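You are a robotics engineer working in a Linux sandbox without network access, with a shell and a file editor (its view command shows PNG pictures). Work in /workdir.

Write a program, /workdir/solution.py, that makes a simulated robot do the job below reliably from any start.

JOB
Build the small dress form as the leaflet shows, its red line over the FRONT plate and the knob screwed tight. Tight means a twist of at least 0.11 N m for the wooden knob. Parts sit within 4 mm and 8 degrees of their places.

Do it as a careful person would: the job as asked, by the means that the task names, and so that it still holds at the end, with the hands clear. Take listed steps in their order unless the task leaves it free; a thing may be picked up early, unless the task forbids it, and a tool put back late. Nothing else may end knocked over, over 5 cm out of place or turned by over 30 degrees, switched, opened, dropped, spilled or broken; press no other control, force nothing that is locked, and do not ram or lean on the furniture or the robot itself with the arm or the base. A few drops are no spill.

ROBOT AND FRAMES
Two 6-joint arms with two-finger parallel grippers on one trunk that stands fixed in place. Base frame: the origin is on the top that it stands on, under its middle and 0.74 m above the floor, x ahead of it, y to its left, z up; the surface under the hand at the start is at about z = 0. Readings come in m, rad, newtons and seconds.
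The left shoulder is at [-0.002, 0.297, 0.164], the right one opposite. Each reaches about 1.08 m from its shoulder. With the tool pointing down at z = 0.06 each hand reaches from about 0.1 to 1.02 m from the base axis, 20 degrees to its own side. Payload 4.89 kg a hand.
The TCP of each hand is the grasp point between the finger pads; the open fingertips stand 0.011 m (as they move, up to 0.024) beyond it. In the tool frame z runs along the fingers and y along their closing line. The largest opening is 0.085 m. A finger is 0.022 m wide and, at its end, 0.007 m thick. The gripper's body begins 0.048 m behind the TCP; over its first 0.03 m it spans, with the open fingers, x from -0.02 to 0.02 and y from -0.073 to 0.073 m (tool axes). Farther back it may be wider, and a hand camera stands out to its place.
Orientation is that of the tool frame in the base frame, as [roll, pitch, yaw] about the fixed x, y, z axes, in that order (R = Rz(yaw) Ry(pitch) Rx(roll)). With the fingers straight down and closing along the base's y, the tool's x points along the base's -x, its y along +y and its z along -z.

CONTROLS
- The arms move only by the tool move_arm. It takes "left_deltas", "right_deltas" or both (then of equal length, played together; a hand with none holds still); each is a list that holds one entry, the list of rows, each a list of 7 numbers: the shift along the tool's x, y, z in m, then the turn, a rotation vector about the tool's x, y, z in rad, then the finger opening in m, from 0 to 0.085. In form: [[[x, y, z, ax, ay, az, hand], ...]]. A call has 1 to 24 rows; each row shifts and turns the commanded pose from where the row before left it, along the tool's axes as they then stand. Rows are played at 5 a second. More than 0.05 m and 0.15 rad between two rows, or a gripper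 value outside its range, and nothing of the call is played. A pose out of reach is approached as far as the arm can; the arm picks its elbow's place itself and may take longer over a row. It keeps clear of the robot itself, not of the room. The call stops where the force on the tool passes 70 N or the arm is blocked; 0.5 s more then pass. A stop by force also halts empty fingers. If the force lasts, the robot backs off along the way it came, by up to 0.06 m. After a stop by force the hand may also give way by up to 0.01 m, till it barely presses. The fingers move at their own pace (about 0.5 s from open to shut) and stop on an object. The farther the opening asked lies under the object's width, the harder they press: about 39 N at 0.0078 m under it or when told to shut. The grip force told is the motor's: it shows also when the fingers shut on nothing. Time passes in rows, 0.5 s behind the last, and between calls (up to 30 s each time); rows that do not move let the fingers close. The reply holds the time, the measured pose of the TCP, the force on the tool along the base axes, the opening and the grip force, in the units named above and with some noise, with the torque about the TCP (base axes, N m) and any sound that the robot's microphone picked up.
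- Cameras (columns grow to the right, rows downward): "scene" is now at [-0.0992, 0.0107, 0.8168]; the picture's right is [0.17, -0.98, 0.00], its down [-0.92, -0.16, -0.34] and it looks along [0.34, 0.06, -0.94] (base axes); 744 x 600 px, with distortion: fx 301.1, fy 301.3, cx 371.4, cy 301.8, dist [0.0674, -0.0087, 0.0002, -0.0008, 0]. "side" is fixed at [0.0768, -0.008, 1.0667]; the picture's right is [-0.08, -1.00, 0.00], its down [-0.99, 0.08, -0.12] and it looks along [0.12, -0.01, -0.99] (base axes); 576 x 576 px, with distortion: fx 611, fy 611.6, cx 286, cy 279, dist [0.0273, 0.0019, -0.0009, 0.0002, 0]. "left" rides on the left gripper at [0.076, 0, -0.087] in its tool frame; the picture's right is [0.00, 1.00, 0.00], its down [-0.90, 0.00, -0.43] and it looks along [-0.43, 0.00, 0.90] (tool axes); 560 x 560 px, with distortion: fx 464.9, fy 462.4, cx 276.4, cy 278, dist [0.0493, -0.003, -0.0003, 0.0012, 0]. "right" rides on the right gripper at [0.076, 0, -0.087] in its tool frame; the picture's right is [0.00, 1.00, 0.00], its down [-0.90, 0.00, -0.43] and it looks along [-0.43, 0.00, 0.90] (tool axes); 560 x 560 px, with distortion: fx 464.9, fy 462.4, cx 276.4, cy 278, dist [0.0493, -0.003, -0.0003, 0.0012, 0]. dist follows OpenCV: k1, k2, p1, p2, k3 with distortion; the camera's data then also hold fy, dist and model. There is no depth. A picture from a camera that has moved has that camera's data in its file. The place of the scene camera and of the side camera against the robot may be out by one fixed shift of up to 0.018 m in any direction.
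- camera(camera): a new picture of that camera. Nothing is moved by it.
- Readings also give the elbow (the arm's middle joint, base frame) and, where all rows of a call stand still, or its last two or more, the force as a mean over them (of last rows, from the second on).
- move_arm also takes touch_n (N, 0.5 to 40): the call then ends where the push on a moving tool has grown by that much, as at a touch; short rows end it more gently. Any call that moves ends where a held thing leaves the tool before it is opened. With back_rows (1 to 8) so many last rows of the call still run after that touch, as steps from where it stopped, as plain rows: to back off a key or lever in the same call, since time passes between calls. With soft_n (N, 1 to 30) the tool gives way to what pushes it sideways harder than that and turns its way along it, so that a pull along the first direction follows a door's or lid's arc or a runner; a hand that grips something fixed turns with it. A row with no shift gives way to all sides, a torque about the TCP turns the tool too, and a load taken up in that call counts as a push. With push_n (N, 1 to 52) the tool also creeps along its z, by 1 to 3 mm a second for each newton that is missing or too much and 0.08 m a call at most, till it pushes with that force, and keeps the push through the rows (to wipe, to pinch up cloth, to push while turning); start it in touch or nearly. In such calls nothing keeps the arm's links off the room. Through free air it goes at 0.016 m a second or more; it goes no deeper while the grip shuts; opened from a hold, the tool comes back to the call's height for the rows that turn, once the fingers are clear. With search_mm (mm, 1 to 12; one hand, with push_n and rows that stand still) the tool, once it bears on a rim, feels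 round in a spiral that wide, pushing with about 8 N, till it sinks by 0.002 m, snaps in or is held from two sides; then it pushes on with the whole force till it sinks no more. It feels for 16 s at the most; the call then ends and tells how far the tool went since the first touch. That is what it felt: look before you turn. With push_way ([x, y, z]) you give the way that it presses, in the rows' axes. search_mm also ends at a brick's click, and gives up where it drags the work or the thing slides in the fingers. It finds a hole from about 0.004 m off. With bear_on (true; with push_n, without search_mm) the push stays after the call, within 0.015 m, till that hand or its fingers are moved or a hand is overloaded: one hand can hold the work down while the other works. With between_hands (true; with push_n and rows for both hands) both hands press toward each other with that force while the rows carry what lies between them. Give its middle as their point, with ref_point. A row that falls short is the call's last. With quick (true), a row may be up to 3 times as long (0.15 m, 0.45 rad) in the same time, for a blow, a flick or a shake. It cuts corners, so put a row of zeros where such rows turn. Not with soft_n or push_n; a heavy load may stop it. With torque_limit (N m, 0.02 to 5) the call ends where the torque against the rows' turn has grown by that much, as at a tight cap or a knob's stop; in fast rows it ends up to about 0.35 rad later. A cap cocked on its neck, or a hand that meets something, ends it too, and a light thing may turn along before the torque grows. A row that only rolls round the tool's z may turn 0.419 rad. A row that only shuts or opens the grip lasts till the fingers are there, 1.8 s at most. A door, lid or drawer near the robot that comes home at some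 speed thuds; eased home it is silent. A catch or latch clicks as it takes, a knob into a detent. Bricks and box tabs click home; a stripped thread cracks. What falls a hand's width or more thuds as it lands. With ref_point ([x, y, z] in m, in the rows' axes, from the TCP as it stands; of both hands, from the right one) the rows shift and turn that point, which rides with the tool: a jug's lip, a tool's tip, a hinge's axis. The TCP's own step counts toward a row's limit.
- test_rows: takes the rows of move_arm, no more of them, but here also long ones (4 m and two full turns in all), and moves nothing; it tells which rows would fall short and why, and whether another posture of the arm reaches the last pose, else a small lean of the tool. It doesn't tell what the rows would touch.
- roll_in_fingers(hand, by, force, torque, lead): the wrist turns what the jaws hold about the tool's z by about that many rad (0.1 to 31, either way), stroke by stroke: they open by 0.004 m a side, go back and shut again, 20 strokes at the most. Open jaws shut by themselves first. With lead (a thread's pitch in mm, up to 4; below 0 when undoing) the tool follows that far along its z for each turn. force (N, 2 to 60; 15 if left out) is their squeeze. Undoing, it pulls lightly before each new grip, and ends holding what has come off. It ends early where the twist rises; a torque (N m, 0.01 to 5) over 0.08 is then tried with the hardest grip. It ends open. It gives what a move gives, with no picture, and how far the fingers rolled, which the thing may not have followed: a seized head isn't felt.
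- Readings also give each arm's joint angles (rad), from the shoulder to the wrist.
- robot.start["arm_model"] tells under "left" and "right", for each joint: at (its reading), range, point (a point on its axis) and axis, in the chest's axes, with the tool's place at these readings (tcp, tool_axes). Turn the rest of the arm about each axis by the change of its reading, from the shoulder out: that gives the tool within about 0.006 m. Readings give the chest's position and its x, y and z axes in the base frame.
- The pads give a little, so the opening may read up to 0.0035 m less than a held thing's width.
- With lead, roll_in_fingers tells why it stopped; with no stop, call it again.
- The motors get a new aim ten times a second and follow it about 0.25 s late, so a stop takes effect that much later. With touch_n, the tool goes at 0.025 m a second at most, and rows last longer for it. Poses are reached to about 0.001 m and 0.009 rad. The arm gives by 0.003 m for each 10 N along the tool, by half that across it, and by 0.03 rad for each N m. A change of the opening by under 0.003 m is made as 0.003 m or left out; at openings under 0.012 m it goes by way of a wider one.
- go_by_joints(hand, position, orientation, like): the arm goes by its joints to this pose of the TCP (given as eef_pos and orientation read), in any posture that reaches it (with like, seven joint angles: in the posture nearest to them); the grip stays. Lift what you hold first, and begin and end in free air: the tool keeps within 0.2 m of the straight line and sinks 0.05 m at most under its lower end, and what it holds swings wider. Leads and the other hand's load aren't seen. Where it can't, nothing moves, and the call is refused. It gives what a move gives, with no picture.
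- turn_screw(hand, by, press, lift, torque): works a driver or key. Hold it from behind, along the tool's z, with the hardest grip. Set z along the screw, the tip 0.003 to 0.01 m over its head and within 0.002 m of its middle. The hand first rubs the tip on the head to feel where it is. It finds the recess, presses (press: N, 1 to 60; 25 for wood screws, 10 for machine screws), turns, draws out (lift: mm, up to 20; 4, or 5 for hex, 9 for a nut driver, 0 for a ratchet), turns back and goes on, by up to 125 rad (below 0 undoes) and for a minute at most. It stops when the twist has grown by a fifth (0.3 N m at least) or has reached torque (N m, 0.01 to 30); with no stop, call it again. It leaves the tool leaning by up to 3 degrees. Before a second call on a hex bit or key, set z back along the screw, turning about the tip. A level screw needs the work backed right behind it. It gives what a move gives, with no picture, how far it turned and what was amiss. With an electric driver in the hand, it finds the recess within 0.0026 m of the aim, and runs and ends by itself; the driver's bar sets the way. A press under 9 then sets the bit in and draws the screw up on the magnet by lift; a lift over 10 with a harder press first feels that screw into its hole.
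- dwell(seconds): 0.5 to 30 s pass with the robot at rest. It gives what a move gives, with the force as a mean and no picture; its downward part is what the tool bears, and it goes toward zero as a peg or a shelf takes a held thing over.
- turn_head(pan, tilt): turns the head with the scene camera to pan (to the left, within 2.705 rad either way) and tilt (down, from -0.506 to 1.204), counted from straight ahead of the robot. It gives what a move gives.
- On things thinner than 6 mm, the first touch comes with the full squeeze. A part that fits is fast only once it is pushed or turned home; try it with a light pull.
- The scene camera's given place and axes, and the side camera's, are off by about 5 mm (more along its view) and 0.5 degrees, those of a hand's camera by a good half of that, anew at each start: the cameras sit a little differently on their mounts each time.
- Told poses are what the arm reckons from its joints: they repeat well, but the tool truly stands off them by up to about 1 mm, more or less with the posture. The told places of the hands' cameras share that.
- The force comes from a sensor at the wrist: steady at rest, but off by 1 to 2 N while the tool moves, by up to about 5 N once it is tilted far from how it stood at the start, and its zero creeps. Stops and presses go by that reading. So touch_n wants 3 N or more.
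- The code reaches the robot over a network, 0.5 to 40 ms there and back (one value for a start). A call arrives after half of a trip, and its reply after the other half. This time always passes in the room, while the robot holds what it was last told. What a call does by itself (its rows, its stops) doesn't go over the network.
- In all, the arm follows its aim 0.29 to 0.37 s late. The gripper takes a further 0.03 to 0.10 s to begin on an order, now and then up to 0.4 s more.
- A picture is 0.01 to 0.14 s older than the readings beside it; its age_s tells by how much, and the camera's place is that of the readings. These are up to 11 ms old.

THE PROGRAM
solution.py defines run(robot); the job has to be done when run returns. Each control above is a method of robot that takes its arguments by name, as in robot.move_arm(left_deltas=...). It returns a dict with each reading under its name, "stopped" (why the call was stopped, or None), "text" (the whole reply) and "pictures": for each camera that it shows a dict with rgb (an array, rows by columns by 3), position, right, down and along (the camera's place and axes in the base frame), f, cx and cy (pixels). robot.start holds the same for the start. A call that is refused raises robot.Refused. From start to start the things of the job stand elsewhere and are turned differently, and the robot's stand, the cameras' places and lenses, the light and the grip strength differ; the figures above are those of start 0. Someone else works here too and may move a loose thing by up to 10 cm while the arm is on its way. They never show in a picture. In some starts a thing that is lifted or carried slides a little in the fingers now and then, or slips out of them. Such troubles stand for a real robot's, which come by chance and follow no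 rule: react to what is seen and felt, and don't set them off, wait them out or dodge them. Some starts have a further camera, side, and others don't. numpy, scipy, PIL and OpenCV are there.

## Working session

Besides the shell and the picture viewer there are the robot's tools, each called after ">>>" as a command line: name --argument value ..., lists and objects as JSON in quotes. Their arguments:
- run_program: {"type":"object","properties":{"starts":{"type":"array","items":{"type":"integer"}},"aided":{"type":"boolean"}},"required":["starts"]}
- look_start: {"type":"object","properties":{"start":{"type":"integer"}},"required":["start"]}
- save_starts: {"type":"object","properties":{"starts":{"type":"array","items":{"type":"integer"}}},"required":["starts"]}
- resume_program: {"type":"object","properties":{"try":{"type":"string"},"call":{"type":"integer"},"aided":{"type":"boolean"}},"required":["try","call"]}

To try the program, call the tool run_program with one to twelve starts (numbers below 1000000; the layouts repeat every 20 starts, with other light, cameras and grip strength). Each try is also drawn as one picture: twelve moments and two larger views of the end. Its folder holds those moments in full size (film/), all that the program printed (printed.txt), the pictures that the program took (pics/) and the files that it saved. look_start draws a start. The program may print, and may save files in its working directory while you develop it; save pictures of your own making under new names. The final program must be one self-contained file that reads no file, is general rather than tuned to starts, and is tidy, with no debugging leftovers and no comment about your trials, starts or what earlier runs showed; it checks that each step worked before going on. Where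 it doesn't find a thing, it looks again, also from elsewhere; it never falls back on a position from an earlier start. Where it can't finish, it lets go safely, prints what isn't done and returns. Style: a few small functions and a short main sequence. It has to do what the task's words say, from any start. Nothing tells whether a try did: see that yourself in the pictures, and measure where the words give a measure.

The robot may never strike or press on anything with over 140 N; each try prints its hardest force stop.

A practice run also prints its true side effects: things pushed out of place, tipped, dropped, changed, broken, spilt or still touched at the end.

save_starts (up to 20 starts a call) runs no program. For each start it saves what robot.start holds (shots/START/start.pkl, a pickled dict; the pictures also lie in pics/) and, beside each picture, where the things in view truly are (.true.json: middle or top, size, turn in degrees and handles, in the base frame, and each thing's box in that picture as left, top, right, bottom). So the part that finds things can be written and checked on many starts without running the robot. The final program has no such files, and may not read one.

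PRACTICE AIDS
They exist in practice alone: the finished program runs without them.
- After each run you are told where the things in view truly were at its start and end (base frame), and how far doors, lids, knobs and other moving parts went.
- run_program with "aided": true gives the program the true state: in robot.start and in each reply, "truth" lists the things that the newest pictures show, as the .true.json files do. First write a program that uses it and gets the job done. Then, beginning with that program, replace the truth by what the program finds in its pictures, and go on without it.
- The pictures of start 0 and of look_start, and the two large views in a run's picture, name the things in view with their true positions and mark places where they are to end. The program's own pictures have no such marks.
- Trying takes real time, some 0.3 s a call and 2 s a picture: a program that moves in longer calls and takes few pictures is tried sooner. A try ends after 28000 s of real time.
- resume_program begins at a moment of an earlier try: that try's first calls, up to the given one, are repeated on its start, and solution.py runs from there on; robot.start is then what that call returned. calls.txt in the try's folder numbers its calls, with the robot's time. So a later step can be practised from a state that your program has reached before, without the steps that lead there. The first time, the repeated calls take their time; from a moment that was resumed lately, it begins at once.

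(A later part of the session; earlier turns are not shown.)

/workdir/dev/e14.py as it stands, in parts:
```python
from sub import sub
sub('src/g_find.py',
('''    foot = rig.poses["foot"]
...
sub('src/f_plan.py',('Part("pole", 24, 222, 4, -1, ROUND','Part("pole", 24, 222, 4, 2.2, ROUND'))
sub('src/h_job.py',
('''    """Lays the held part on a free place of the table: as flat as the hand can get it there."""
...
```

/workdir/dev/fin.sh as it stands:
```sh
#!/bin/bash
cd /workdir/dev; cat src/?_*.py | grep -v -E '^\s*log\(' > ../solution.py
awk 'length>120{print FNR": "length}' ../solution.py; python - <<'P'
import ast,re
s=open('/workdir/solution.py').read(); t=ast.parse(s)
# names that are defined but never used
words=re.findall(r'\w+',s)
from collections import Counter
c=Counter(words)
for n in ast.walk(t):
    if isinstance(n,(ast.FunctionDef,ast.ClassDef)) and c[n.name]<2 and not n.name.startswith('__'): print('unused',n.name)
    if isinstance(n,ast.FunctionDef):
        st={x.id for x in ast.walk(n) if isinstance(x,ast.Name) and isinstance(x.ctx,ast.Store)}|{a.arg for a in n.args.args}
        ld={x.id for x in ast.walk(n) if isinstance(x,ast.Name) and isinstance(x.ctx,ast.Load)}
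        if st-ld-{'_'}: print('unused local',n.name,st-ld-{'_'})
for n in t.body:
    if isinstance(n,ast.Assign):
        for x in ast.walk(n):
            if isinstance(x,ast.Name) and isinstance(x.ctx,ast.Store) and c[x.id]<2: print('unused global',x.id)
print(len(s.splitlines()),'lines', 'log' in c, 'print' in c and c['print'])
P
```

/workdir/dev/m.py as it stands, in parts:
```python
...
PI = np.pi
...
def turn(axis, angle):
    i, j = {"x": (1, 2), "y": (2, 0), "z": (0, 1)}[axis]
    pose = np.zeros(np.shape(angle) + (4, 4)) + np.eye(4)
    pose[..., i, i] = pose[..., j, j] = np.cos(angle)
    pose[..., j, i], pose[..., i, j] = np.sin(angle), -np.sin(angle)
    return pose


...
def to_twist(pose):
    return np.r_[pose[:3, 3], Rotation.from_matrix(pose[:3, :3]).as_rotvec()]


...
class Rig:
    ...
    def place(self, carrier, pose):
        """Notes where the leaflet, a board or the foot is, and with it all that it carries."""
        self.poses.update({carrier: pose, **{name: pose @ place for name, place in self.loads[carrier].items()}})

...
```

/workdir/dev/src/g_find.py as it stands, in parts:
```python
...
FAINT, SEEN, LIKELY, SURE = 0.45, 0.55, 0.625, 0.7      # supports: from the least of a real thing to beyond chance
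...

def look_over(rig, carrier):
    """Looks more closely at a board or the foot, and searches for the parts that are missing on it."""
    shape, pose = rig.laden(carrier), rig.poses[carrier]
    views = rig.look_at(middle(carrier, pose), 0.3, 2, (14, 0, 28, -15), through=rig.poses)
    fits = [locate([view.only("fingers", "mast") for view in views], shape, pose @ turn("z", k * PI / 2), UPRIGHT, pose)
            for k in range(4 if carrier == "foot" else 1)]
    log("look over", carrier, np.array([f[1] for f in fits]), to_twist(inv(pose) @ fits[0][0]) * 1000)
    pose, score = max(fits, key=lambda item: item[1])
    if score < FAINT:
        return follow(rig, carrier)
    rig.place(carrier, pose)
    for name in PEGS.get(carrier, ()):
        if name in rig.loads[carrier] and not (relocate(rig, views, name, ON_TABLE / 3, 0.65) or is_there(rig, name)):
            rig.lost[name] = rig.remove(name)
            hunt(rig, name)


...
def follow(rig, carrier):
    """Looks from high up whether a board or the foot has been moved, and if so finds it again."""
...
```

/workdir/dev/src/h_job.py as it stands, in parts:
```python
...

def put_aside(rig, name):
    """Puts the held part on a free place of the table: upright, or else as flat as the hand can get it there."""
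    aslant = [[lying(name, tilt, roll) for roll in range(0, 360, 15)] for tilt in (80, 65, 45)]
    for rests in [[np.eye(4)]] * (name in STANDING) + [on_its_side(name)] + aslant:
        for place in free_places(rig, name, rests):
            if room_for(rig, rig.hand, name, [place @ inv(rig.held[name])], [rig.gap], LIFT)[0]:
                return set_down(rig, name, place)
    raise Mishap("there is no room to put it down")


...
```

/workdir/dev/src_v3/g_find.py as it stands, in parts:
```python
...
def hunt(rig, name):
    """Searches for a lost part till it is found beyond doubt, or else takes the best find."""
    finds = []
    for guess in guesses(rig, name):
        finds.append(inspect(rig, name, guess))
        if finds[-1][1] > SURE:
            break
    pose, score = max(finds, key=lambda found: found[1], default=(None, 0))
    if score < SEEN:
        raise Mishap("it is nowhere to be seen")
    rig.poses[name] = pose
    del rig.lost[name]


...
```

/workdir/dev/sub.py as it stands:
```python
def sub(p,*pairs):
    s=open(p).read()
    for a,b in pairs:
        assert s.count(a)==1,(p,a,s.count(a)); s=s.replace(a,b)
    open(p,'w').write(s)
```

>>> resume_program --try "044_start264" --call 48

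```text
start 264: the program ran to its end; ended at 723 s after 263 calls; force stops 0; side effects: none; picture: runs/046_start264/film.png
truly, at the start (base frame, m): iron foot middle [0.143, -0.026, 0.019], turned -100.0 degrees; square pole middle [0.181, 0.293, 0.131], turned -90.0 degrees; pin dish middle [0.164, 0.19, 0.021], turned -90.0 degrees; wooden column middle [0.069, 0.293, 0.029], turned -90.0 degrees; hip piece middle [0.08, -0.184, 0.033], turned -89.0 degrees; waist piece middle [0.083, -0.288, 0.022], turned -86.0 degrees; bust piece middle [0.176, -0.184, 0.046], turned -89.0 degrees; neck plate middle [0.064, 0.225, 0.013], turned -90.0 degrees; arm middle [0.165, -0.308, 0.083], turned -88.0 degrees; arm middle [0.215, -0.307, 0.083], turned -88.0 degrees; wooden knob middle [0.064, 0.159, 0.022], turned -90.0 degrees; dress form leaflet middle [0.401, 0.037, 0.133], turned -85.0 degrees; body parts board middle [0.133, -0.233, 0.067], turned -88.0 degrees
truly, at the end (base frame, m): iron foot middle [0.143, -0.026, 0.019], turned -100.0 degrees; square pole middle [0.145, -0.025, 0.135], turned 80.0 degrees; pin dish middle [0.143, -0.026, 0.044], turned 80.0 degrees; wooden column middle [0.143, -0.026, 0.063], turned -10.0 degrees; hip piece middle [0.146, -0.025, 0.109], turned -101.0 degrees; waist piece middle [0.083, -0.289, 0.022], turned -86.0 degrees; bust piece middle [0.175, -0.184, 0.046], turned -88.0 degrees; neck plate middle [0.063, 0.225, 0.013], turned -90.0 degrees; arm middle [0.164, -0.309, 0.083], turned -87.0 degrees; arm middle [0.214, -0.306, 0.083], turned -87.0 degrees; wooden knob middle [0.063, 0.159, 0.022], turned -90.0 degrees
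END {'MISHAP': 2, 'hunt': 0, 'DROP': 0}
```

```bash
cd /workdir/dev; grep -v "^snap\|^travel" ../runs/046_start264/log.txt | cut -c1-180
```

```text
===== pole 152.400
relocate pole [ 0.456 -0.641  0.335  0.838  1.674  3.923] 0.889 True
plan pole 4 22
take pole right [    9.1    -0.    126.7 -2996.2     0.    944.7] 0.010
relocate pole [-2.12   0.376 -0.004 -0.937 -0.061  0.695] 0.962 True
gap 0.010 25.4 [0.  1.3 0.6]
lifted pole 0.010 1.400
lifted pole 0.010 1.100
in hand pole [ 0.8 -1.3 -0.9  2.2 -8.8  0.4] 0.966
peep [ 87  91  33   0  32  91 195 186 205  92   0   0   0  83 203 165 214] [1 1 1 1 1 1 1 1 1 1 1 1 1 0 0 1 1]
in hand pole [-0.1 -0.1 -0.3  0.6 -5.1  0.1] 0.952
base foot [ 0.121  0.235 -0.002  0.011 -0.002  0.035] 0.093
follow foot [-5.   6.   0.   0.   0.   7.6] 0.163
seek foot [  140.9   -26.8     0.     -0.     -0.  -1728.1] [0.911]
look over foot [0.637 0.565 0.554 0.556] [-0.3  0.3  0.   0.   0.  -4.5]
MISHAP the foot is not where it was
in hand pole [ 1.6  3.2  1.9  3.7 14.6  2.1] 0.850
set down [-6.7  1.  -1.3  1.6 -5.3 -1.2]
follow foot [ -0.6  -0.1   0.    0.    0.  -23.9] 0.900
seek foot [  141.2   -26.      0.     -0.     -0.  -1760.3] [0.9]
inspect pole [ 296.4 -206.9    4.5 1970.9 -471.3 1984.1] 0.841 True
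plan pole 4 0
plan pole 4 10
take pole right [   24.1     0.    101.4    -0.  -1832.6    -0. ] 0.010
relocate pole [ 0.128 -0.053 -0.012  1.151 -0.167  0.02 ] 0.928 True
gap 0.010 26.0 [1.  0.3 1.7]
lifted pole 0.010 1.600
lifted pole 0.010 1.000
in hand pole [  3.9   1.5  -1.    5.8 -24.8   0. ] 0.802
peep [ 8  1  0 10  0  2  8  7  8  0  4  1 15  0  0  0  0] [1 1 1 1 1 1 1 1 1 1 1 1 0 0 1 1 1]
in hand pole [-1.8 -0.  -0.1  0.3  5.4  0.1] 0.906
base out of sight
in hand pole [-0.219  0.273 -0.437  1.747  2.273  0.164] 0.882
base foot [ 0.5  0.1  0.  -0.  -0.1  9.1] 0.708
stopped: stopped in row 4 (right hand): the force on the tool changed by as much as was asked; the commanded pose now lies on the row's line, as far along as the tool got
try (0, 0) 0.000 True 30.480 [ 2.4 -1.4  2.1]
peep [15  1  1 10  0  2  7  7  8  0  6  5 18  0  0  0  0] [1 1 1 1 1 1 1 1 1 1 1 1 0 0 1 1 1]
in hand pole [ 0.023 -0.208 -0.595  0.434  0.566  0.169] 0.920
base out of sight
in hand pole [-0.213 -0.154 -0.371 -0.248 -0.845  0.061] 0.881
base foot [-0.2 -0.5  0.   0.1 -0.2 -4.7] 0.623
stopped: stopped in row 4 (right hand): the force on the tool changed by as much as was asked; the commanded pose now lies on the row's line, as far along as the tool got
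try (0, 0) 0.000 True 29.528 [ 2.3 -1.7  2. ]
peep [13  2  0 10  1  2  8  7  9  0  5  1 17  0  0  0  0] [1 1 1 1 1 1 1 1 1 1 1 1 0 0 1 1 1]
in hand pole [-0.384 -0.099 -0.29  -1.312  3.284 -0.228] 0.849
base out of sight
in hand pole [-0.264  0.158 -0.436  0.671 -0.556 -0.031] 0.875
base out of sight
try (1.2, 0) 0.000 False 6.763 [4.6 1.2 1.5]
stopped: stopped in row 7 (right hand): the force on the tool changed by as much as was asked; the commanded pose now lies on the row's line, as far along as the tool got
seat 4.156 [ 2.6 -1.4  1.4]
relocate pole [-0.  -0.4 -0.3 12.5 21.1 -6.6] 0.801 True
seated pole [-0.  -0.4 -0.3 12.5 21.1 -6.6] 0 0
===== dish 327.500
relocate dish [ 0.004 -0.587  0.131 -0.083  0.12   0.267] 0.823 True
plan dish 4 8
take dish right [   -1.3    -6.3    24.5 -1642.   2000.8   549.4] 0.058
relocate dish [-0.098  0.669 -0.026 -0.153  0.156  0.712] 0.717 True
gap 0.058 26.2 [-0.7 -0.4  3.2]
lifted dish 0.058 1.000
lifted dish 0.058 1.100
in hand dish [ 0.137  0.157  0.125 -3.471  1.21  -0.329] 0.799
peep [122 163 144 109  88  85 100 134 162 194 158  96   0   0  88 148 190] [1 1 1 1 1 1 1 1 1 1 1 1 1 1 1 1 1]
in hand dish [-1.118  2.135  0.078  1.77   2.385 -1.443] 0.804
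base pole [ -0.    0.4  -0.1 -14.8 -20.3  -5.5] 0.736
in hand dish [-0.201  0.142  0.147 -1.348  0.012 -0.005] 0.793
base pole [  0.1   0.4  -0.1 -13.8 -20.7  -9.9] 0.803
try (0, 0) 0.000 False 203.254 [1.  1.1 0.2]
stopped: stopped in row 6 (right hand): the force on the tool changed by as much as was asked; the commanded pose now lies on the row's line, as far along as the tool got
seat 0.271 [0.1 0.7 0.7]
relocate dish [ 1.069 -1.004  0.033  2.759  0.777 -1.731] 0.929 True
seated dish [ 1.069 -1.004  0.033  2.759  0.777 -1.731] 0 0
===== column 402.500
relocate column [-1.058 -0.524 -0.035  0.033  0.012  0.448] 0.810 True
plan column 4 6
take column left [   9.     1.8   39.9 2907.6  286.4 -972.9] 0.028
relocate column [-0.282  0.497  0.032  0.014  0.234  0.226] 0.877 True
gap 0.028 25.7 [0.6 1.2 1.1]
lifted column 0.028 0.100
lifted column 0.028 -0.200
in hand column [ 0.902 -0.085  0.674 -3.379  1.145 -1.812] 0.863
peep [107 116 142 149 133 101  71  35  86 122 170 178 151  91   0   0  31] [1 1 1 1 1 1 1 1 1 1 1 1 1 1 1 1 1]
in hand column [ 0.655  1.658 -0.128  2.665  0.212  0.412] 0.911
base pole [ 0.4 -0.5  0.1 29.1 13.7  3.3] 0.412
follow foot [-3.8  8.  -0.   0.   0.  -8.1] 0.429
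seek foot [ 142.3  -25.     0.     0.     0.  2924.2] [0.829]
look over foot [0.623 0.633 0.627 0.615] [ 0.1  0.3 -0.   0.   0.  11.5]
MISHAP the pole is not where it was
in hand column [-0.262  0.025  0.009 -0.213  2.065 -0.072] 0.897
stopped: stopped in row 11 (left hand): the force on the tool changed by as much as was asked; the commanded pose now lies on the row's line, as far along as the tool got
set down [ 0.53  -0.206  0.267 -0.027  3.924  1.097]
follow foot [-0.7 -0.   0.   0.   0.  11.6] 0.893
seek foot [ 142.1  -24.7    0.     0.     0.  1401.7] [0.874]
inspect column [427.4 390.2  -0.    0.6   3.5 685.4] 0.914 True
plan column 4 12
take column left [   1.8    9.    39.9 2047.7 1680.5 -685.2] 0.028
relocate column [ 0.174 -0.529  0.002 -0.072  0.064  0.148] 0.915 True
gap 0.027 25.7 [0.2 0.9 0.8]
lifted column 0.027 -0.700
lifted column 0.027 -0.100
in hand column [-1.5  0.3  0.4 -4.   4.8  1.4] 0.893
peep [108 122 148 147 126  93  50  49  92 137 175 178 140  82   0   0  77] [1 1 1 1 1 1 1 1 1 1 1 1 1 1 1 1 1]
in hand column [-0.25  -0.246  0.094  0.736 -3.396 -1.132] 0.897
base pole [ -0.8  -0.5  -0.3 -22.8 -20.9  16.1] 0.885
in hand column [-0.047 -0.225  0.013 -0.579  0.863  0.68 ] 0.894
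base pole [ -0.3  -0.9  -0.7 -24.2 -21.5  26.2] 0.901
try (0, 0) 0.000 False 198.438 [-1.5 -0.1  0.1]
stopped: stopped in row 5 (left hand): the force on the tool changed by as much as was asked; the commanded pose now lies on the row's line, as far along as the tool got
seat 1.084 [-1.3  0.1  0.9]
relocate column [ 0.5  1.   0.2 -4.8  1.6 -0.8] 0.849 True
seated column [ 0.5  1.   0.2 -4.8  1.6 -0.8] 0 0
===== hip 583.100
relocate hip [-1.253  1.231 -0.094 -0.448 -0.484 -1.293] 0.774 True
plan hip 1 0
plan hip 10 12
take hip left [    3.      1.4    27.7    -0.  -2879.8    -0. ] 0.054
relocate hip [ 0.2 -0.1  0.  -0.1  0.   5. ] 0.787 True
gap 0.054 25.7 [2.4 1.8 3.4]
lifted hip 0.054 0.600
lifted hip 0.054 0.900
in hand hip [ 0.  -1.3  0.3 -0.1  2.1  6.1] 0.863
in hand hip [ 0.91   1.605  0.119 -3.192  2.783 -0.353] 0.852
stopped: stopped in row 11 (left hand): the force on the tool changed by as much as was asked; the commanded pose now lies on the row's line, as far along as the tool got
set down [ 0.502  0.317  0.388  0.934 -2.579  0.81 ]
inspect hip [ 297.6  371.3    0.1   -2.6    6.2 1220.1] 0.957 True
plan hip 1 4
take hip left [    6.8     1.4    28.1 -2987.8     0.    970.8] 0.054
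relocate hip [-1.6 -0.3  0.1 -0.1  0.   4.9] 0.787 True
gap 0.054 25.9 [-1.2  1.7  0.8]
lifted hip 0.054 1.400
lifted hip 0.054 1.200
in hand hip [  2.6   1.    0.4   3.8 -31.9   3.4] 0.829
peep [ 98 108  81  48  93 124 155 161 141  99   0   0  47 131 182 163 156] [1 1 1 1 1 1 1 1 1 1 1 1 1 1 1 1 1]
in hand hip [ -1.7  -1.5  -1.1  -2.9 -12.9  -5.6] 0.907
base pole [ -0.6   0.2   0.  -17.1 -14.   14.8] 0.912
in hand hip [-0.1 -0.2  0.8  1.6 26.8  2.8] 0.908
base pole [ -0.3  -0.1  -0.1 -18.4 -16.1  13.9] 0.945
try (0, 0) 0.000 False 155.868 [-0.2  1.2  0.6]
stopped: stopped in row 8 (left hand): the force on the tool changed by as much as was asked; the commanded pose now lies on the row's line, as far along as the tool got
seat 0.648 [0.4 2.2 1.8]
relocate hip [-1.5  1.  -0.1  3.5 -1.4  6. ] 0.836 True
seated hip [-1.5  1.  -0.1  3.5 -1.4  6. ] 0.800 0.000
END {'MISHAP': 2, 'hunt': 0, 'DROP': 0}
```

```bash
cd /workdir/dev; for b in foot pole bust; do echo $b; grep -H "^base $b" ../runs/0{28,30,32,39,44}*/log.txt | awk '{print $NF, substr($1,9,12)}' | sort -n | head -14 | tr '\n' ';'; grep -h "^base $b" ../runs/0{28,30,32,39,44}*/log.txt | wc -l; done
```

```text
foot
0.114 044_start263;0.868 030_start217;0.875 039_start260;0.876 028_start165;0.877 028_start187;0.884 044_start265;0.889 032_start239;0.890 028_start180;0.892 030_start217;0.893 044_start267;0.894 039_start257;0.897 030_start225;0.901 028_start187;0.906 028_start165;119
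pole
0.279 039_start250;0.281 028_start187;0.290 028_start187;0.306 028_start187;0.307 028_start187;0.363 028_start187;0.378 028_start187;0.403 028_start187;0.412 028_start187;0.424 028_start187;0.450 039_start255;0.462 039_start250;0.466 039_start250;0.482 039_start255;798
bust
0.420 039_start258;0.601 030_start211;0.604 039_start254;0.629 030_start201;0.646 028_start176;0.650 028_start180;0.659 030_start211;0.661 044_start267;0.664 030_start225;0.668 030_start211;0.670 039_start254;0.670 039_start259;0.671 028_start176;0.673 030_start201;251
```

```bash
cd /workdir/dev; grep -H "^base pole" ../runs/0{28,30,32,39,44}*/log.txt | grep -v "start187\|start250\|start255" | awk '{print $NF, substr($1,9,12)}' | sort -n | head -24 | tr '\n' ';'; grep -h -B8 "base pole.* 0\.[345][0-9]*$" ../runs/0{30,32,44}*/log.txt | grep "=====\|base pole\|in hand" | head -30 | cut -c1-120
```

```text
0.700 044_start264;0.702 039_start254;0.703 039_start254;0.706 028_start165;0.709 044_start264;0.710 030_start218;0.720 032_start239;0.729 044_start269;0.734 039_start257;0.735 039_start257;0.746 030_start219;0.748 032_start239;0.749 028_start170;0.749 032_start239;0.750 028_start174;0.750 032_start238;0.751 030_start219;0.751 032_start230;0.753 032_start230;0.756 028_start174;0.756 032_start239;0.757 028_start165;0.757 044_start265;0.757 044_start265;
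```

```bash
cd /workdir/dev; cat > e15.py <<'E'
from sub import sub
sub('src/g_find.py',
('''            for k in range(4 if carrier == "foot" else 1)]
''','''            for k in range(4 if carrier == "foot" and not (rig.held or rig.done) else 1)]       # which side is FRONT
'''),
('''        look_over(rig, carrier)
    elif score > SEEN and norm(to_twist(inv(pose) @ nearby) * [1, 1, 1, 0.1, 0.1, 0.1]) > 0.003:
        rig.place(carrier, nearby)
        look_over(rig, carrier)
''','''        nearby = min(rig.poses[carrier] @ turn("z", np.arange(4) * PI / 2), key=lambda other: norm(other - pose))
    elif score < SEEN or norm(to_twist(inv(pose) @ nearby) * [1, 1, 1, 0.1, 0.1, 0.1]) < 0.003:
        return
    rig.place(carrier, nearby)
    look_over(rig, carrier)
'''),
('''    if score < FAINT:
        follow(rig, "foot")
        raise''','''    if score < SEEN:
        follow(rig, "foot")
        raise'''))
sub('src/h_job.py',
('''        put_aside(rig, name)
        follow(rig, "foot")
''','''        put_aside(rig, name)
        look_over(rig, "foot")
'''))
E
python e15.py; ./fin.sh; ./mk.sh guard.py; sed -n '/^def calibrate/,/^def find(/p' src/g_find.py
```

```text
1641 lines False 2
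def calibrate(rig, hand):
    """Finds how the hand's camera sits on its mount, from views of the foot from several sides."""
    for _ in range(3):
        foot = rig.poses["foot"]
        views = rig.look_at(placed(foot, 0.03 * UP), 0.16, 4, (28, 0, 14, -15, 40), [hand], ["foot"])
        foot, correction = fit(views, "foot", foot, UPRIGHT, foot, reaches=(20, 14, 10, 7, 5, 3, 2),
                               camera_slack=[3 * MM] * 3 + [0.006] * 3)
        log("calibrate", hand, len(views), to_twist(correction) * 1000, to_twist(foot) * 1000)
        if all(support([View(v.picture, v.pose @ correction, v.screens)], "foot", foot) > FAINT for v in views):
            rig.poses["foot"], rig.corrections[hand] = foot, correction
            return
        follow(rig, "foot")
    raise Defeat("the foot is not to be made out")


def look_over(rig, carrier):
    """Looks more closely at a board or the foot, and searches for the parts that are missing on it."""
    shape, pose = rig.laden(carrier), rig.poses[carrier]
    views = rig.look_at(middle(carrier, pose), 0.3, 2, (14, 0, 28, -15), through=rig.poses)
    fits = [locate([view.only("fingers", "mast") for view in views], shape, pose @ turn("z", k * PI / 2), UPRIGHT, pose)
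            for k in range(4 if carrier == "foot" and not (rig.held or rig.done) else 1)]       # which side is FRONT
    log("look over", carrier, np.array([f[1] for f in fits]), to_twist(inv(pose) @ fits[0][0]) * 1000)
    pose, score = max(fits, key=lambda item: item[1])
    if score < FAINT:
        return follow(rig, carrier)
    rig.place(carrier, pose)
    for name in PEGS.get(carrier, ()):
        if name in rig.loads[carrier] and not (relocate(rig, views, name, ON_TABLE / 3, 0.65) or is_there(rig, name)):
            rig.lost[name] = rig.remove(name)
            hunt(rig, name)


def survey(rig):
    """Finds everything on the table, first from high up and then from nearer."""
    views, missing = [], list(rig.loads)
    for slants, least in (((0, 14, -15), SEEN + 0.1), ((28, 14), SEEN)):
        views += [view for spot in OVERVIEW for view in rig.look_at(spot, 0.52, 1, slants, through=rig.poses)]
        missing = [carrier for carrier in missing if not seek(rig, views, carrier, REGIONS, least)]
        if not missing:
            break
    else:
        raise Defeat(f"the {missing[0]} is nowhere to be seen")
    rig.unseen = []
    for hand in sorted(HANDS, key=lambda hand: hand != rig.hand):
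        calibrate(rig, hand)
    for carrier in ("foot", *PEGS):
        look_over(rig, carrier)


def follow(rig, carrier):
    """Looks from high up whether a board or the foot has been moved, and if so finds it again."""
    pose = rig.poses[carrier]
    views = rig.look_at(pose[:3, 3], 0.45, 2, through=rig.poses)
    nearby, score = locate([view.only("fingers", "mast") for view in views], rig.laden(carrier), pose, UPRIGHT, pose)
    log("follow", carrier, to_twist(inv(pose) @ nearby) * 1000, score)
    if seek(rig, views, carrier, [pose[:3, 3]], max(score + 0.1, SEEN)):
        nearby = min(rig.poses[carrier] @ turn("z", np.arange(4) * PI / 2), key=lambda other: norm(other - pose))
    elif score < SEEN or norm(to_twist(inv(pose) @ nearby) * [1, 1, 1, 0.1, 0.1, 0.1]) < 0.003:
        return
    rig.place(carrier, nearby)
    look_over(rig, carrier)


def find(rig, name):
```

>>> run_program --starts '[263,273,275,276,277,278,279,280,281,282,283,284]'

```text
start 263: the program ran to its end; ended at 1044 s after 405 calls; force stops 0; side effects: none; picture: runs/047_start263/film.png
truly, at the start (base frame, m): iron foot middle [0.146, -0.012, 0.019], turned -80.0 degrees; square pole middle [0.182, 0.293, 0.131], turned -92.0 degrees; pin dish middle [0.162, 0.191, 0.021], turned -92.0 degrees; wooden column middle [0.07, 0.297, 0.029], turned -92.0 degrees; hip piece middle [0.08, -0.184, 0.033], turned -91.0 degrees; waist piece middle [0.076, -0.288, 0.022], turned -91.0 degrees; bust piece middle [0.175, -0.19, 0.046], turned -91.0 degrees; neck plate middle [0.063, 0.229, 0.013], turned -92.0 degrees; arm middle [0.157, -0.314, 0.083], turned -91.0 degrees; arm middle [0.207, -0.315, 0.083], turned -91.0 degrees; wooden knob middle [0.061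, 0.163, 0.022], turned -92.0 degrees; dress form leaflet middle [0.409, 0.013, 0.133], turned -101.0 degrees; body parts board middle [0.13, -0.237, 0.067], turned -91.0 degrees; stand parts board middle [0.118, 0.227, 0.017], turned -92.0 degrees
truly, at the end (base frame, m): iron foot middle [0.146, -0.012, 0.019], turned -80.0 degrees; square pole middle [0.146, -0.011, 0.135], turned 9.0 degrees; pin dish middle [0.146, -0.012, 0.044], turned -81.0 degrees; wooden column middle [0.146, -0.012, 0.063], turned 9.0 degrees; hip piece middle [0.147, -0.011, 0.109], turned -82.0 degrees; waist piece middle [0.146, -0.011, 0.148], turned -82.0 degrees; bust piece middle [0.143, -0.012, 0.2], turned -82.0 degrees; neck plate middle [0.146, -0.011, 0.243], turned 98.0 degrees; arm middle [0.154, -0.065, 0.159], turned -82.0 degrees; arm middle [0.139, 0.041, 0.159], turned 98.0 degrees; wooden knob middle [0.146, -0.011, 0.262], turned 43.0 degrees
END {'MISHAP': 0, 'hunt': 0, 'DROP': 0}

start 273: the program ran to its end; ended at 1170 s after 431 calls; force stops 0; side effects: none; picture: runs/047_start273/film.png
truly, at the start (base frame, m): iron foot middle [0.151, -0.006, 0.019], turned -118.0 degrees; square pole middle [0.182, 0.303, 0.131], turned -90.0 degrees; pin dish middle [0.166, 0.2, 0.021], turned -90.0 degrees; wooden column middle [0.07, 0.302, 0.029], turned -90.0 degrees; hip piece middle [0.25, -0.274, 0.033], turned -63.0 degrees; waist piece middle [0.296, -0.367, 0.022], turned -63.0 degrees; bust piece middle [0.337, -0.234, 0.046], turned -62.0 degrees; neck plate middle [0.066, 0.234, 0.013], turned -90.0 degrees; arm middle [0.378, -0.352, 0.083], turned -63.0 degrees; arm middle [0.422, -0.33, 0.083], turned -63.0 degrees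; wooden knob middle [0.066, 0.168, 0.022], turned -90.0 degrees; dress form leaflet middle [0.417, 0.046, 0.133], turned -77.0 degrees; body parts board middle [0.318, -0.297, 0.067], turned -63.0 degrees
truly, at the end (base frame, m): iron foot middle [0.151, -0.006, 0.019], turned -118.0 degrees; square pole middle [0.152, -0.006, 0.135], turned -119.0 degrees; pin dish middle [0.151, -0.006, 0.044], turned 61.0 degrees; wooden column middle [0.151, -0.006, 0.063], turned 60.0 degrees; hip piece middle [0.153, -0.007, 0.109], turned -120.0 degrees; waist piece middle [0.151, -0.006, 0.148], turned -121.0 degrees; bust piece middle [0.149, -0.005, 0.2], turned -121.0 degrees; neck plate middle [0.152, -0.006, 0.243], turned -31.0 degrees; arm middle [0.124, -0.052, 0.159], turned -121.0 degrees; arm middle [0.178, 0.039, 0.159], turned 59.0 degrees; wooden knob middle [0.152, -0.006, 0.262], turned 1.0 degrees
END {'MISHAP': 0, 'hunt': 0, 'DROP': 0}

start 275: the program ran to its end; ended at 1076 s after 404 calls; force stops 0; side effects: none; picture: runs/047_start275/film.png
truly, at the start (base frame, m): iron foot middle [0.143, 0.024, 0.019], turned -80.0 degrees; square pole middle [0.181, 0.303, 0.131], turned -90.0 degrees; pin dish middle [0.163, 0.2, 0.021], turned -90.0 degrees; wooden column middle [0.069, 0.303, 0.029], turned -90.0 degrees; hip piece middle [0.11, -0.187, 0.033], turned -96.0 degrees; waist piece middle [0.097, -0.29, 0.022], turned -96.0 degrees; bust piece middle [0.204, -0.201, 0.046], turned -96.0 degrees; neck plate middle [0.063, 0.235, 0.013], turned -90.0 degrees; arm middle [0.174, -0.322, 0.083], turned -96.0 degrees; arm middle [0.225, -0.328, 0.083], turned -96.0 degrees; wooden knob middle [0.063, 0.169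, 0.022], turned -90.0 degrees; dress form leaflet middle [0.368, -0.006, 0.133], turned -84.0 degrees; body parts board middle [0.154, -0.244, 0.067], turned -96.0 degrees
truly, at the end (base frame, m): iron foot middle [0.143, 0.024, 0.019], turned -80.0 degrees; square pole middle [0.143, 0.025, 0.135], turned 9.0 degrees; pin dish middle [0.143, 0.024, 0.044], turned -81.0 degrees; wooden column middle [0.143, 0.024, 0.063], turned 9.0 degrees; hip piece middle [0.145, 0.025, 0.109], turned -81.0 degrees; waist piece middle [0.143, 0.025, 0.148], turned -80.0 degrees; bust piece middle [0.14, 0.024, 0.2], turned -81.0 degrees; neck plate middle [0.143, 0.025, 0.243], turned 9.0 degrees; arm middle [0.135, 0.078, 0.159], turned 99.0 degrees; arm middle [0.152, -0.027, 0.159], turned -81.0 degrees; wooden knob middle [0.143, 0.025, 0.262], turned -135.0 degrees
END {'MISHAP': 0, 'hunt': 0, 'DROP': 0}

start 276: the program ran to its end; ended at 1111 s after 425 calls; force stops 0; side effects: none; picture: runs/047_start276/film.png
truly, at the start (base frame, m): iron foot middle [0.139, 0.008, 0.019], turned -93.0 degrees; square pole middle [0.175, 0.295, 0.131], turned -92.0 degrees; pin dish middle [0.155, 0.193, 0.021], turned -92.0 degrees; wooden column middle [0.063, 0.299, 0.029], turned -92.0 degrees; hip piece middle [0.091, -0.182, 0.033], turned -69.0 degrees; waist piece middle [0.126, -0.28, 0.022], turned -69.0 degrees; bust piece middle [0.181, -0.151, 0.046], turned -71.0 degrees; neck plate middle [0.056, 0.231, 0.013], turned -92.0 degrees; arm middle [0.21, -0.273, 0.083], turned -69.0 degrees; arm middle [0.256, -0.256, 0.083], turned -69.0 degrees; wooden knob middle [0.054, 0.165, 0.022], turned -92.0 degrees; dress form leaflet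 middle [0.386, -0.008, 0.133], turned -99.0 degrees; body parts board middle [0.156, -0.212, 0.067], turned -69.0 degrees
truly, at the end (base frame, m): iron foot middle [0.139, 0.008, 0.019], turned -93.0 degrees; square pole middle [0.139, 0.007, 0.135], turned -93.0 degrees; pin dish middle [0.139, 0.008, 0.044], turned -93.0 degrees; wooden column middle [0.139, 0.008, 0.063], turned -4.0 degrees; hip piece middle [0.141, 0.007, 0.109], turned -97.0 degrees; waist piece middle [0.139, 0.007, 0.148], turned -95.0 degrees; bust piece middle [0.136, 0.007, 0.2], turned -95.0 degrees; neck plate middle [0.14, 0.007, 0.243], turned -95.0 degrees; arm middle [0.144, 0.062, 0.159], turned 89.0 degrees; arm middle [0.135, -0.046, 0.159], turned -95.0 degrees; wooden knob middle [0.139, 0.007, 0.262], turned 28.0 degrees
END {'MISHAP': 0, 'hunt': 0, 'DROP': 0}

start 277: the program ran to its end; ended at 1059 s after 413 calls; force stops 0; side effects: none; picture: runs/047_start277/film.png
truly, at the start (base frame, m): iron foot middle [0.169, -0.01, 0.019], turned -76.0 degrees; square pole middle [0.181, 0.293, 0.131], turned -90.0 degrees; pin dish middle [0.164, 0.19, 0.021], turned -90.0 degrees; wooden column middle [0.069, 0.293, 0.029], turned -90.0 degrees; hip piece middle [0.076, -0.156, 0.033], turned -89.0 degrees; waist piece middle [0.077, -0.26, 0.022], turned -89.0 degrees; bust piece middle [0.171, -0.158, 0.046], turned -89.0 degrees; neck plate middle [0.064, 0.225, 0.013], turned -90.0 degrees; arm middle [0.157, -0.283, 0.083], turned -89.0 degrees; arm middle [0.207, -0.281, 0.083], turned -89.0 degrees; wooden knob middle [0.064, 0.159, 0.022], turned -90.0 degrees; dress form leaflet middle [0.359, -0.003, 0.133], turned -91.0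 degrees; body parts board middle [0.127, -0.207, 0.067], turned -89.0 degrees
truly, at the end (base frame, m): iron foot middle [0.169, -0.01, 0.019], turned -76.0 degrees; square pole middle [0.169, -0.011, 0.135], turned 14.0 degrees; pin dish middle [0.169, -0.01, 0.044], turned -167.0 degrees; wooden column middle [0.169, -0.011, 0.063], turned 104.0 degrees; hip piece middle [0.17, -0.01, 0.109], turned -76.0 degrees; waist piece middle [0.169, -0.011, 0.148], turned -76.0 degrees; bust piece middle [0.166, -0.012, 0.2], turned -77.0 degrees; neck plate middle [0.169, -0.011, 0.243], turned 103.0 degrees; arm middle [0.157, 0.042, 0.159], turned 103.0 degrees; arm middle [0.182, -0.062, 0.159], turned -77.0 degrees; wooden knob middle [0.169, -0.011, 0.262], turned 44.0 degrees
END {'MISHAP': 0, 'hunt': 0, 'DROP': 0}

start 278: the program ran to its end; ended at 1069 s after 419 calls; force stops 0; side effects: none; picture: runs/047_start278/film.png
truly, at the start (base frame, m): iron foot middle [0.147, -0.003, 0.019], turned -72.0 degrees; square pole middle [0.182, 0.293, 0.131], turned -92.0 degrees; pin dish middle [0.161, 0.19, 0.021], turned -92.0 degrees; wooden column middle [0.07, 0.297, 0.029], turned -92.0 degrees; hip piece middle [0.094, -0.16, 0.033], turned -92.0 degrees; waist piece middle [0.088, -0.264, 0.022], turned -93.0 degrees; bust piece middle [0.189, -0.169, 0.046], turned -93.0 degrees; neck plate middle [0.062, 0.229, 0.013], turned -92.0 degrees; arm middle [0.166, -0.292, 0.083], turned -93.0 degrees; arm middle [0.216, -0.294, 0.083], turned -93.0 degrees; wooden knob middle [0.06, 0.163, 0.022], turned -92.0 degrees; dress form leaflet middle [0.388, -0.02, 0.133], turned -104.0 degrees; body parts board middle [0.142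, -0.215, 0.067], turned -93.0 degrees
truly, at the end (base frame, m): iron foot middle [0.147, -0.003, 0.019], turned -72.0 degrees; square pole middle [0.147, -0.003, 0.135], turned -72.0 degrees; pin dish middle [0.147, -0.003, 0.044], turned -162.0 degrees; wooden column middle [0.147, -0.003, 0.063], turned 18.0 degrees; hip piece middle [0.148, -0.002, 0.109], turned -72.0 degrees; waist piece middle [0.147, -0.003, 0.148], turned -72.0 degrees; bust piece middle [0.144, -0.004, 0.2], turned -73.0 degrees; neck plate middle [0.147, -0.003, 0.243], turned 107.0 degrees; arm middle [0.163, -0.054, 0.159], turned -73.0 degrees; arm middle [0.131, 0.048, 0.159], turned 108.0 degrees; wooden knob middle [0.147, -0.003, 0.262], turned -132.0 degrees
END {'MISHAP': 0, 'hunt': 0, 'DROP': 0}

start 279: the program ran to its end; ended at 1105 s after 435 calls; force stops 0; side effects: none; picture: runs/047_start279/film.png
truly, at the start (base frame, m): iron foot middle [0.182, 0.011, 0.019], turned -113.0 degrees; square pole middle [0.231, 0.293, 0.131], turned -90.0 degrees; pin dish middle [0.214, 0.19, 0.021], turned -90.0 degrees; wooden column middle [0.119, 0.293, 0.029], turned -90.0 degrees; hip piece middle [0.109, -0.16, 0.033], turned -101.0 degrees; waist piece middle [0.087, -0.262, 0.022], turned -101.0 degrees; bust piece middle [0.202, -0.183, 0.046], turned -101.0 degrees; neck plate middle [0.114, 0.225, 0.013], turned -90.0 degrees; arm middle [0.161, -0.302, 0.083], turned -101.0 degrees; arm middle [0.21, -0.311, 0.083], turned -101.0 degrees; wooden knob middle [0.114, 0.159, 0.022], turned -90.0 degrees; dress form leaflet middle [0.454, 0.028, 0.133], turned -98.0 degrees
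truly, at the end (base frame, m): iron foot middle [0.182, 0.011, 0.019], turned -113.0 degrees; square pole middle [0.183, 0.012, 0.135], turned -114.0 degrees; pin dish middle [0.182, 0.011, 0.044], turned -23.0 degrees; wooden column middle [0.182, 0.011, 0.063], turned -113.0 degrees; hip piece middle [0.184, 0.011, 0.109], turned -114.0 degrees; waist piece middle [0.183, 0.012, 0.148], turned -115.0 degrees; bust piece middle [0.18, 0.014, 0.2], turned -115.0 degrees; neck plate middle [0.183, 0.012, 0.243], turned 66.0 degrees; arm middle [0.161, -0.037, 0.159], turned -115.0 degrees; arm middle [0.205, 0.06, 0.159], turned 65.0 degrees; wooden knob middle [0.184, 0.013, 0.262], turned -54.0 degrees
END {'MISHAP': 0, 'hunt': 0, 'DROP': 0}

start 280: the program ran to its end; ended at 1184 s after 452 calls; force stops 0; side effects: none; picture: runs/047_start280/film.png
truly, at the start (base frame, m): iron foot middle [0.173, 0.028, 0.019], turned -86.0 degrees; square pole middle [0.181, 0.293, 0.131], turned -90.0 degrees; pin dish middle [0.164, 0.19, 0.021], turned -90.0 degrees; wooden column middle [0.069, 0.293, 0.029], turned -90.0 degrees; hip piece middle [0.139, -0.089, 0.033], turned -86.0 degrees; waist piece middle [0.141, -0.192, 0.022], turned -88.0 degrees; bust piece middle [0.28, -0.086, 0.046], turned -86.0 degrees; neck plate middle [0.064, 0.225, 0.013], turned -90.0 degrees; arm middle [0.223, -0.213, 0.083], turned -88.0 degrees; arm middle [0.274, -0.211, 0.083], turned -88.0 degrees; wooden knob middle [0.064, 0.159, 0.022], turned -90.0 degrees; dress form leaflet middle [0.394, 0.0, 0.133], turned -91.0 degrees; body parts board middle [0.19, -0.138, 0.067], turned -88.0 degrees
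truly, at the end (base frame, m): iron foot middle [0.173, 0.028, 0.019], turned -86.0 degrees; square pole middle [0.173, 0.029, 0.135], turned -88.0 degrees; pin dish middle [0.173, 0.028, 0.044], turned -87.0 degrees; wooden column middle [0.173, 0.028, 0.063], turned 3.0 degrees; hip piece middle [0.174, 0.028, 0.109], turned -88.0 degrees; waist piece middle [0.172, 0.029, 0.148], turned -88.0 degrees; bust piece middle [0.169, 0.029, 0.2], turned -88.0 degrees; neck plate middle [0.172, 0.029, 0.243], turned -178.0 degrees; arm middle [0.17, 0.083, 0.159], turned 94.0 degrees; arm middle [0.175, -0.024, 0.159], turned -88.0 degrees; wooden knob middle [0.172, 0.029, 0.262], turned -85.0 degrees
END {'MISHAP': 0, 'hunt': 1, 'DROP': 0}

start 281: the program ran to its end; ended at 975 s after 376 calls; force stops 0; side effects: none; picture: runs/047_start281/film.png
truly, at the start (base frame, m): iron foot middle [0.146, 0.018, 0.019], turned -83.0 degrees; square pole middle [0.177, 0.29, 0.131], turned -92.0 degrees; pin dish middle [0.157, 0.188, 0.021], turned -92.0 degrees; wooden column middle [0.065, 0.294, 0.029], turned -92.0 degrees; hip piece middle [0.098, -0.129, 0.033], turned -97.0 degrees; waist piece middle [0.084, -0.232, 0.022], turned -97.0 degrees; bust piece middle [0.192, -0.144, 0.046], turned -97.0 degrees; neck plate middle [0.058, 0.226, 0.013], turned -92.0 degrees; arm middle [0.162, -0.266, 0.083], turned -97.0 degrees; arm middle [0.211, -0.272, 0.083], turned -97.0 degrees; wooden knob middle [0.056, 0.16, 0.022], turned -92.0 degrees; dress form leaflet middle [0.374, -0.011, 0.133], turned -83.0 degrees; body parts board middle [0.141, -0.187, 0.067], turned -97.0 degrees
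truly, at the end (base frame, m): iron foot middle [0.146, 0.018, 0.019], turned -83.0 degrees; square pole middle [0.146, 0.018, 0.135], turned -84.0 degrees; pin dish middle [0.146, 0.018, 0.044], turned -84.0 degrees; wooden column middle [0.146, 0.018, 0.063], turned 5.0 degrees; hip piece middle [0.148, 0.018, 0.109], turned -85.0 degrees; waist piece middle [0.146, 0.018, 0.148], turned -84.0 degrees; bust piece middle [0.143, 0.017, 0.2], turned -85.0 degrees; neck plate middle [0.147, 0.017, 0.243], turned 5.0 degrees; arm middle [0.152, -0.035, 0.159], turned -85.0 degrees; arm middle [0.142, 0.071, 0.159], turned 93.0 degrees; wooden knob middle [0.147, 0.017, 0.262], turned -84.0 degrees
END {'MISHAP': 0, 'hunt': 0, 'DROP': 0}

start 282: the program ran to its end; ended at 1044 s after 406 calls; force stops 0; side effects: none; picture: runs/047_start282/film.png
truly, at the start (base frame, m): iron foot middle [0.141, -0.008, 0.019], turned -81.0 degrees; square pole middle [0.181, 0.293, 0.131], turned -90.0 degrees; pin dish middle [0.164, 0.19, 0.021], turned -90.0 degrees; wooden column middle [0.069, 0.293, 0.029], turned -90.0 degrees; hip piece middle [0.093, -0.167, 0.033], turned -95.0 degrees; waist piece middle [0.082, -0.271, 0.022], turned -95.0 degrees; bust piece middle [0.187, -0.18, 0.046], turned -96.0 degrees; neck plate middle [0.064, 0.225, 0.013], turned -90.0 degrees; arm middle [0.159, -0.302, 0.083], turned -95.0 degrees; arm middle [0.21, -0.307, 0.083], turned -95.0 degrees; wooden knob middle [0.064, 0.159, 0.022], turned -90.0 degrees; dress form leaflet middle [0.388, 0.001, 0.133], turned -84.0 degrees; body parts board middle [0.138, -0.224, 0.067], turned -95.0 degrees
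truly, at the end (base frame, m): iron foot middle [0.141, -0.008, 0.019], turned -81.0 degrees; square pole middle [0.142, -0.008, 0.135], turned -82.0 degrees; pin dish middle [0.141, -0.008, 0.044], turned 98.0 degrees; wooden column middle [0.141, -0.008, 0.063], turned 8.0 degrees; hip piece middle [0.143, -0.008, 0.109], turned -82.0 degrees; waist piece middle [0.142, -0.008, 0.148], turned -81.0 degrees; bust piece middle [0.139, -0.008, 0.2], turned -83.0 degrees; neck plate middle [0.142, -0.008, 0.243], turned 7.0 degrees; arm middle [0.149, -0.061, 0.159], turned -83.0 degrees; arm middle [0.136, 0.044, 0.159], turned 97.0 degrees; wooden knob middle [0.142, -0.008, 0.262], turned 44.0 degrees
END {'MISHAP': 0, 'hunt': 0, 'DROP': 0}

start 283: the program ran to its end; ended at 787 s after 282 calls; force stops 0; side effects: none; picture: runs/047_start283/film.png
truly, at the start (base frame, m): iron foot middle [0.146, -0.012, 0.019], turned -80.0 degrees; square pole middle [0.182, 0.293, 0.131], turned -92.0 degrees; pin dish middle [0.162, 0.191, 0.021], turned -92.0 degrees; wooden column middle [0.07, 0.297, 0.029], turned -92.0 degrees; hip piece middle [0.08, -0.184, 0.033], turned -91.0 degrees; waist piece middle [0.076, -0.288, 0.022], turned -91.0 degrees; bust piece middle [0.175, -0.19, 0.046], turned -91.0 degrees; neck plate middle [0.063, 0.229, 0.013], turned -92.0 degrees; arm middle [0.157, -0.314, 0.083], turned -91.0 degrees; arm middle [0.207, -0.315, 0.083], turned -91.0 degrees; wooden knob middle [0.061, 0.163, 0.022], turned -92.0 degrees; dress form leaflet middle [0.408, 0.013, 0.133], turned -101.0 degrees; body parts board middle [0.13, -0.237, 0.067], turned -91.0 degrees; stand parts board middle [0.118, 0.227,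 0.017], turned -92.0 degrees
truly, at the end (base frame, m): iron foot middle [0.146, -0.012, 0.019], turned -80.0 degrees; square pole middle [0.149, -0.014, 0.135], turned -80.0 degrees; pin dish middle [0.147, -0.013, 0.044], turned -172.0 degrees; wooden column middle [-0.068, 0.269, 0.014], turned -99.0 degrees; hip piece middle [0.08, -0.184, 0.033], turned -91.0 degrees; waist piece middle [0.076, -0.288, 0.022], turned -91.0 degrees; bust piece middle [0.175, -0.19, 0.046], turned -91.0 degrees; neck plate middle [0.063, 0.229, 0.013], turned -92.0 degrees; arm middle [0.157, -0.314, 0.083], turned -91.0 degrees; arm middle [0.207, -0.315, 0.083], turned -91.0 degrees; wooden knob middle [0.061, 0.163, 0.022], turned -92.0 degrees; body parts board middle [0.13, -0.237, 0.067], turned -91.0 degrees; dress form leaflet middle [0.408, 0.013, 0.133], turned -101.0 degrees
CRASH Abort()

start 284: the program ran to its end; ended at 1759 s after 629 calls; force stops 0; side effects: none; picture: runs/047_start284/film.png
truly, at the start (base frame, m): iron foot middle [0.143, -0.026, 0.019], turned -100.0 degrees; square pole middle [0.181, 0.293, 0.131], turned -90.0 degrees; pin dish middle [0.164, 0.19, 0.021], turned -90.0 degrees; wooden column middle [0.069, 0.293, 0.029], turned -90.0 degrees; hip piece middle [0.08, -0.184, 0.033], turned -89.0 degrees; waist piece middle [0.083, -0.288, 0.022], turned -86.0 degrees; bust piece middle [0.176, -0.184, 0.046], turned -89.0 degrees; neck plate middle [0.064, 0.225, 0.013], turned -90.0 degrees; arm middle [0.165, -0.308, 0.083], turned -88.0 degrees; arm middle [0.215, -0.307, 0.083], turned -88.0 degrees; wooden knob middle [0.064, 0.159, 0.022], turned -90.0 degrees; dress form leaflet middle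 [0.401, 0.037, 0.133], turned -85.0 degrees; body parts board middle [0.133, -0.233, 0.067], turned -88.0 degrees
truly, at the end (base frame, m): iron foot middle [0.143, -0.026, 0.019], turned -100.0 degrees; square pole middle [0.143, -0.025, 0.135], turned -100.0 degrees; pin dish middle [0.143, -0.026, 0.044], turned 80.0 degrees; wooden column middle [0.143, -0.026, 0.063], turned -101.0 degrees; hip piece middle [0.144, -0.026, 0.109], turned -101.0 degrees; waist piece middle [0.143, -0.025, 0.148], turned -101.0 degrees; bust piece middle [0.139, -0.024, 0.2], turned -101.0 degrees; neck plate middle [0.142, -0.025, 0.243], turned 79.0 degrees; arm middle [0.132, -0.078, 0.159], turned -101.0 degrees; arm middle [0.153, 0.026, 0.159], turned 79.0 degrees; wooden knob middle [0.143, -0.025, 0.262], turned -150.0 degrees
END {'MISHAP': 5, 'hunt': 4, 'DROP': 0}
```

```bash
cd /workdir/dev; grep -v "^snap\|^travel" ../runs/047_start283/log.txt | sed -n '/===== column/,$p' | cut -c1-260 | head -70
```

```text
===== column 256.100
relocate column [-1.8 -0.4  0.   0.  -0.   4.4] 0.779 True
plan column 4 4
take column left [   9.     1.8   39.9 2907.6  286.4 -972.9] 0.028
relocate column [ 0.167  0.034  0.089  0.075  0.28  -1.582] 0.891 True
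gap 0.028 21.7 [-0.2  0.8  1.5]
lifted column 0.028 0.300
lifted column 0.028 0.500
in hand column [ 0.8 -1.1  0.4  6.7  5.1  3.2] 0.852
peep [106 148 144 121  89  40  45  93 126 176 172 133  74   0   0  82 140] [1 1 1 1 1 1 1 1 1 1 1 1 1 1 1 1 1]
MISHAP it slipped out of the fingers
hunt column [0.074 0.221 0.   ] [(0.54, [58.0, 220.0, 31.0]), (0.47, [180.0, 293.0, 31.0]), (0.49, [31.0, 327.0, 24.0]), (0.64, [64.0, 233.0, 25.0]), (0.43, [170.0, 286.0, 28.0])]
inspect column [   60.3   223.3    -4.1   -70.5  -434.2 -2954.7] 0.000 True
inspect column [   63.5   232.1     6.4   379.5   221.3 -1521.2] 0.000 True
hunt column [0.08 0.27 0.  ] [(0.6, [178.0, 296.0, 23.0]), (0.41, [36.0, 310.0, 32.0]), (0.56, [109.0, 377.0, 31.0]), (0.45, [172.0, 286.0, 32.0]), (0.51, [88.0, 374.0, 28.0]), (0.47, [171.0, 304.0, 26.0])]
inspect column [183.  290.4  -8.  -73.8 -63.7 -28.3] 0.000 True
inspect column [  120.6   393.2    14.4   -94.9 -1069.4  2458.8] 0.517 True
hunt column [0.08 0.09 0.  ] [(0.52, [115.0, 5.0, 28.0])]
inspect column [  130.6    -1.3    37.4  -475.9 -2022.7  -160. ] 0.411 False
hunt column [0.26 0.27 0.  ] [(0.51, [201.0, 289.0, 28.0]), (0.46, [207.0, 295.0, 22.0])]
inspect column [ 206.7  293.3    0.2  -55.9 -502.2  269.2] 0.000 True
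hunt column [0.26 0.09 0.  ] [(0.44, [164.0, -6.0, 32.0]), (0.44, [188.0, -9.0, 31.0])]
hunt column [0.08 0.45 0.  ] [(0.57, [76.0, 354.0, 30.0]), (0.54, [106.0, 377.0, 21.0]), (0.53, [88.0, 473.0, 30.0]), (0.51, [90.0, 374.0, 18.0]), (0.42, [112.0, 388.0, 18.0]), (0.53, [110.0, 454.0, 25.0])]
inspect column [  68.8  355.6    5.1  457.4  283.9 2178.2] 0.277 False
inspect column [  105.1   380.5     0.4   116.4   385.8 -1686. ] 0.538 True
hunt column [0.26 0.45 0.  ] [(0.45, [208.0, 332.0, 28.0]), (0.41, [179.0, 337.0, 27.0])]
hunt column [ 0.08 -0.09  0.  ] [(0.68, [111.0, -20.0, 28.0]), (0.44, [153.0, 4.0, 26.0]), (0.57, [100.0, -4.0, 31.0])]
inspect column [  95.5  -23.8   15.4  595.6  835.1 1597. ] 0.501 True
inspect column [  106.5    10.8     8.1   754.7   390.8 -1733.6] 0.000 False
hunt column [ 0.26 -0.09  0.  ] []
hunt column [0.44 0.27 0.  ] []
hunt column [0.44 0.09 0.  ] []
hunt column [0.08 0.63 0.  ] []
hunt column [0.44 0.45 0.  ] []
hunt column [0.26 0.63 0.  ] []
hunt column [ 0.44 -0.09  0.  ] [(0.51, [462.0, -181.0, 30.0])]
inspect column [  461.5  -162.     10.9   318.1 -1622.7  2378.2] 0.000 False
hunt column [ 0.08 -0.27  0.  ] []
hunt column [ 0.26 -0.27  0.  ] [(0.43, [215.0, -172.0, 15.0]), (0.42, [236.0, -322.0, 22.0])]
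Traceback (most recent call last):
  File "solution.py", line 1715, in run
    try: _run(robot); log('END',N); print('END',N)
         ~~~~^^^^^^^
  File "solution.py", line 1664, in run
    build_in(rig, name)
    ~~~~~~~~^^^^^^^^^^^
  File "solution.py", line 1637, in build_in
    bring(rig, name)
    ~~~~~^^^^^^^^^^^
  File "solution.py", line 1603, in bring
    find(rig, name)
    ~~~~^^^^^^^^^^^
  File "solution.py", line 1333, in find
    hunt(rig, name)
    ~~~~^^^^^^^^^^^
  File "solution.py", line 1220, in hunt
    for guess in guesses(rig, name):
                 ~~~~~~~^^^^^^^^^^^
  File "solution.py", line 1213, in guesses
    yield from candidates(rig, views, name, spot)
               ~~~~~~~~~~^^^^^^^^^^^^^^^^^^^^^^^^
  File "solution.py", line 1197, in candidates
    log("hunt", name, spot, [(round(float(s), 2), (middle(name, p) * 1000).round().tolist()) for p, s in found if s > 0.4])
    ~~~^^^^^^^^^^^^^^^^^^^^^^^^^^^^^^^^^^^^^^^^^^^^^^^^^^^^^^^^^^^^^^^^^^^^^^^^^^^^^^^^^^^^^^^^^^^^^^^^^^^^^^^^^^^^^^^^^^^^
  File "solution.py", line 1712, in log
    if N['MISHAP']>9+2*N['DROP'] or N['hunt']>16+5*N['DROP']: N['MISHAP']=N['hunt']=-999; raise Abort()
                                                                                          ^^^^^^^^^^^^^
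<run_path>.Abort
```

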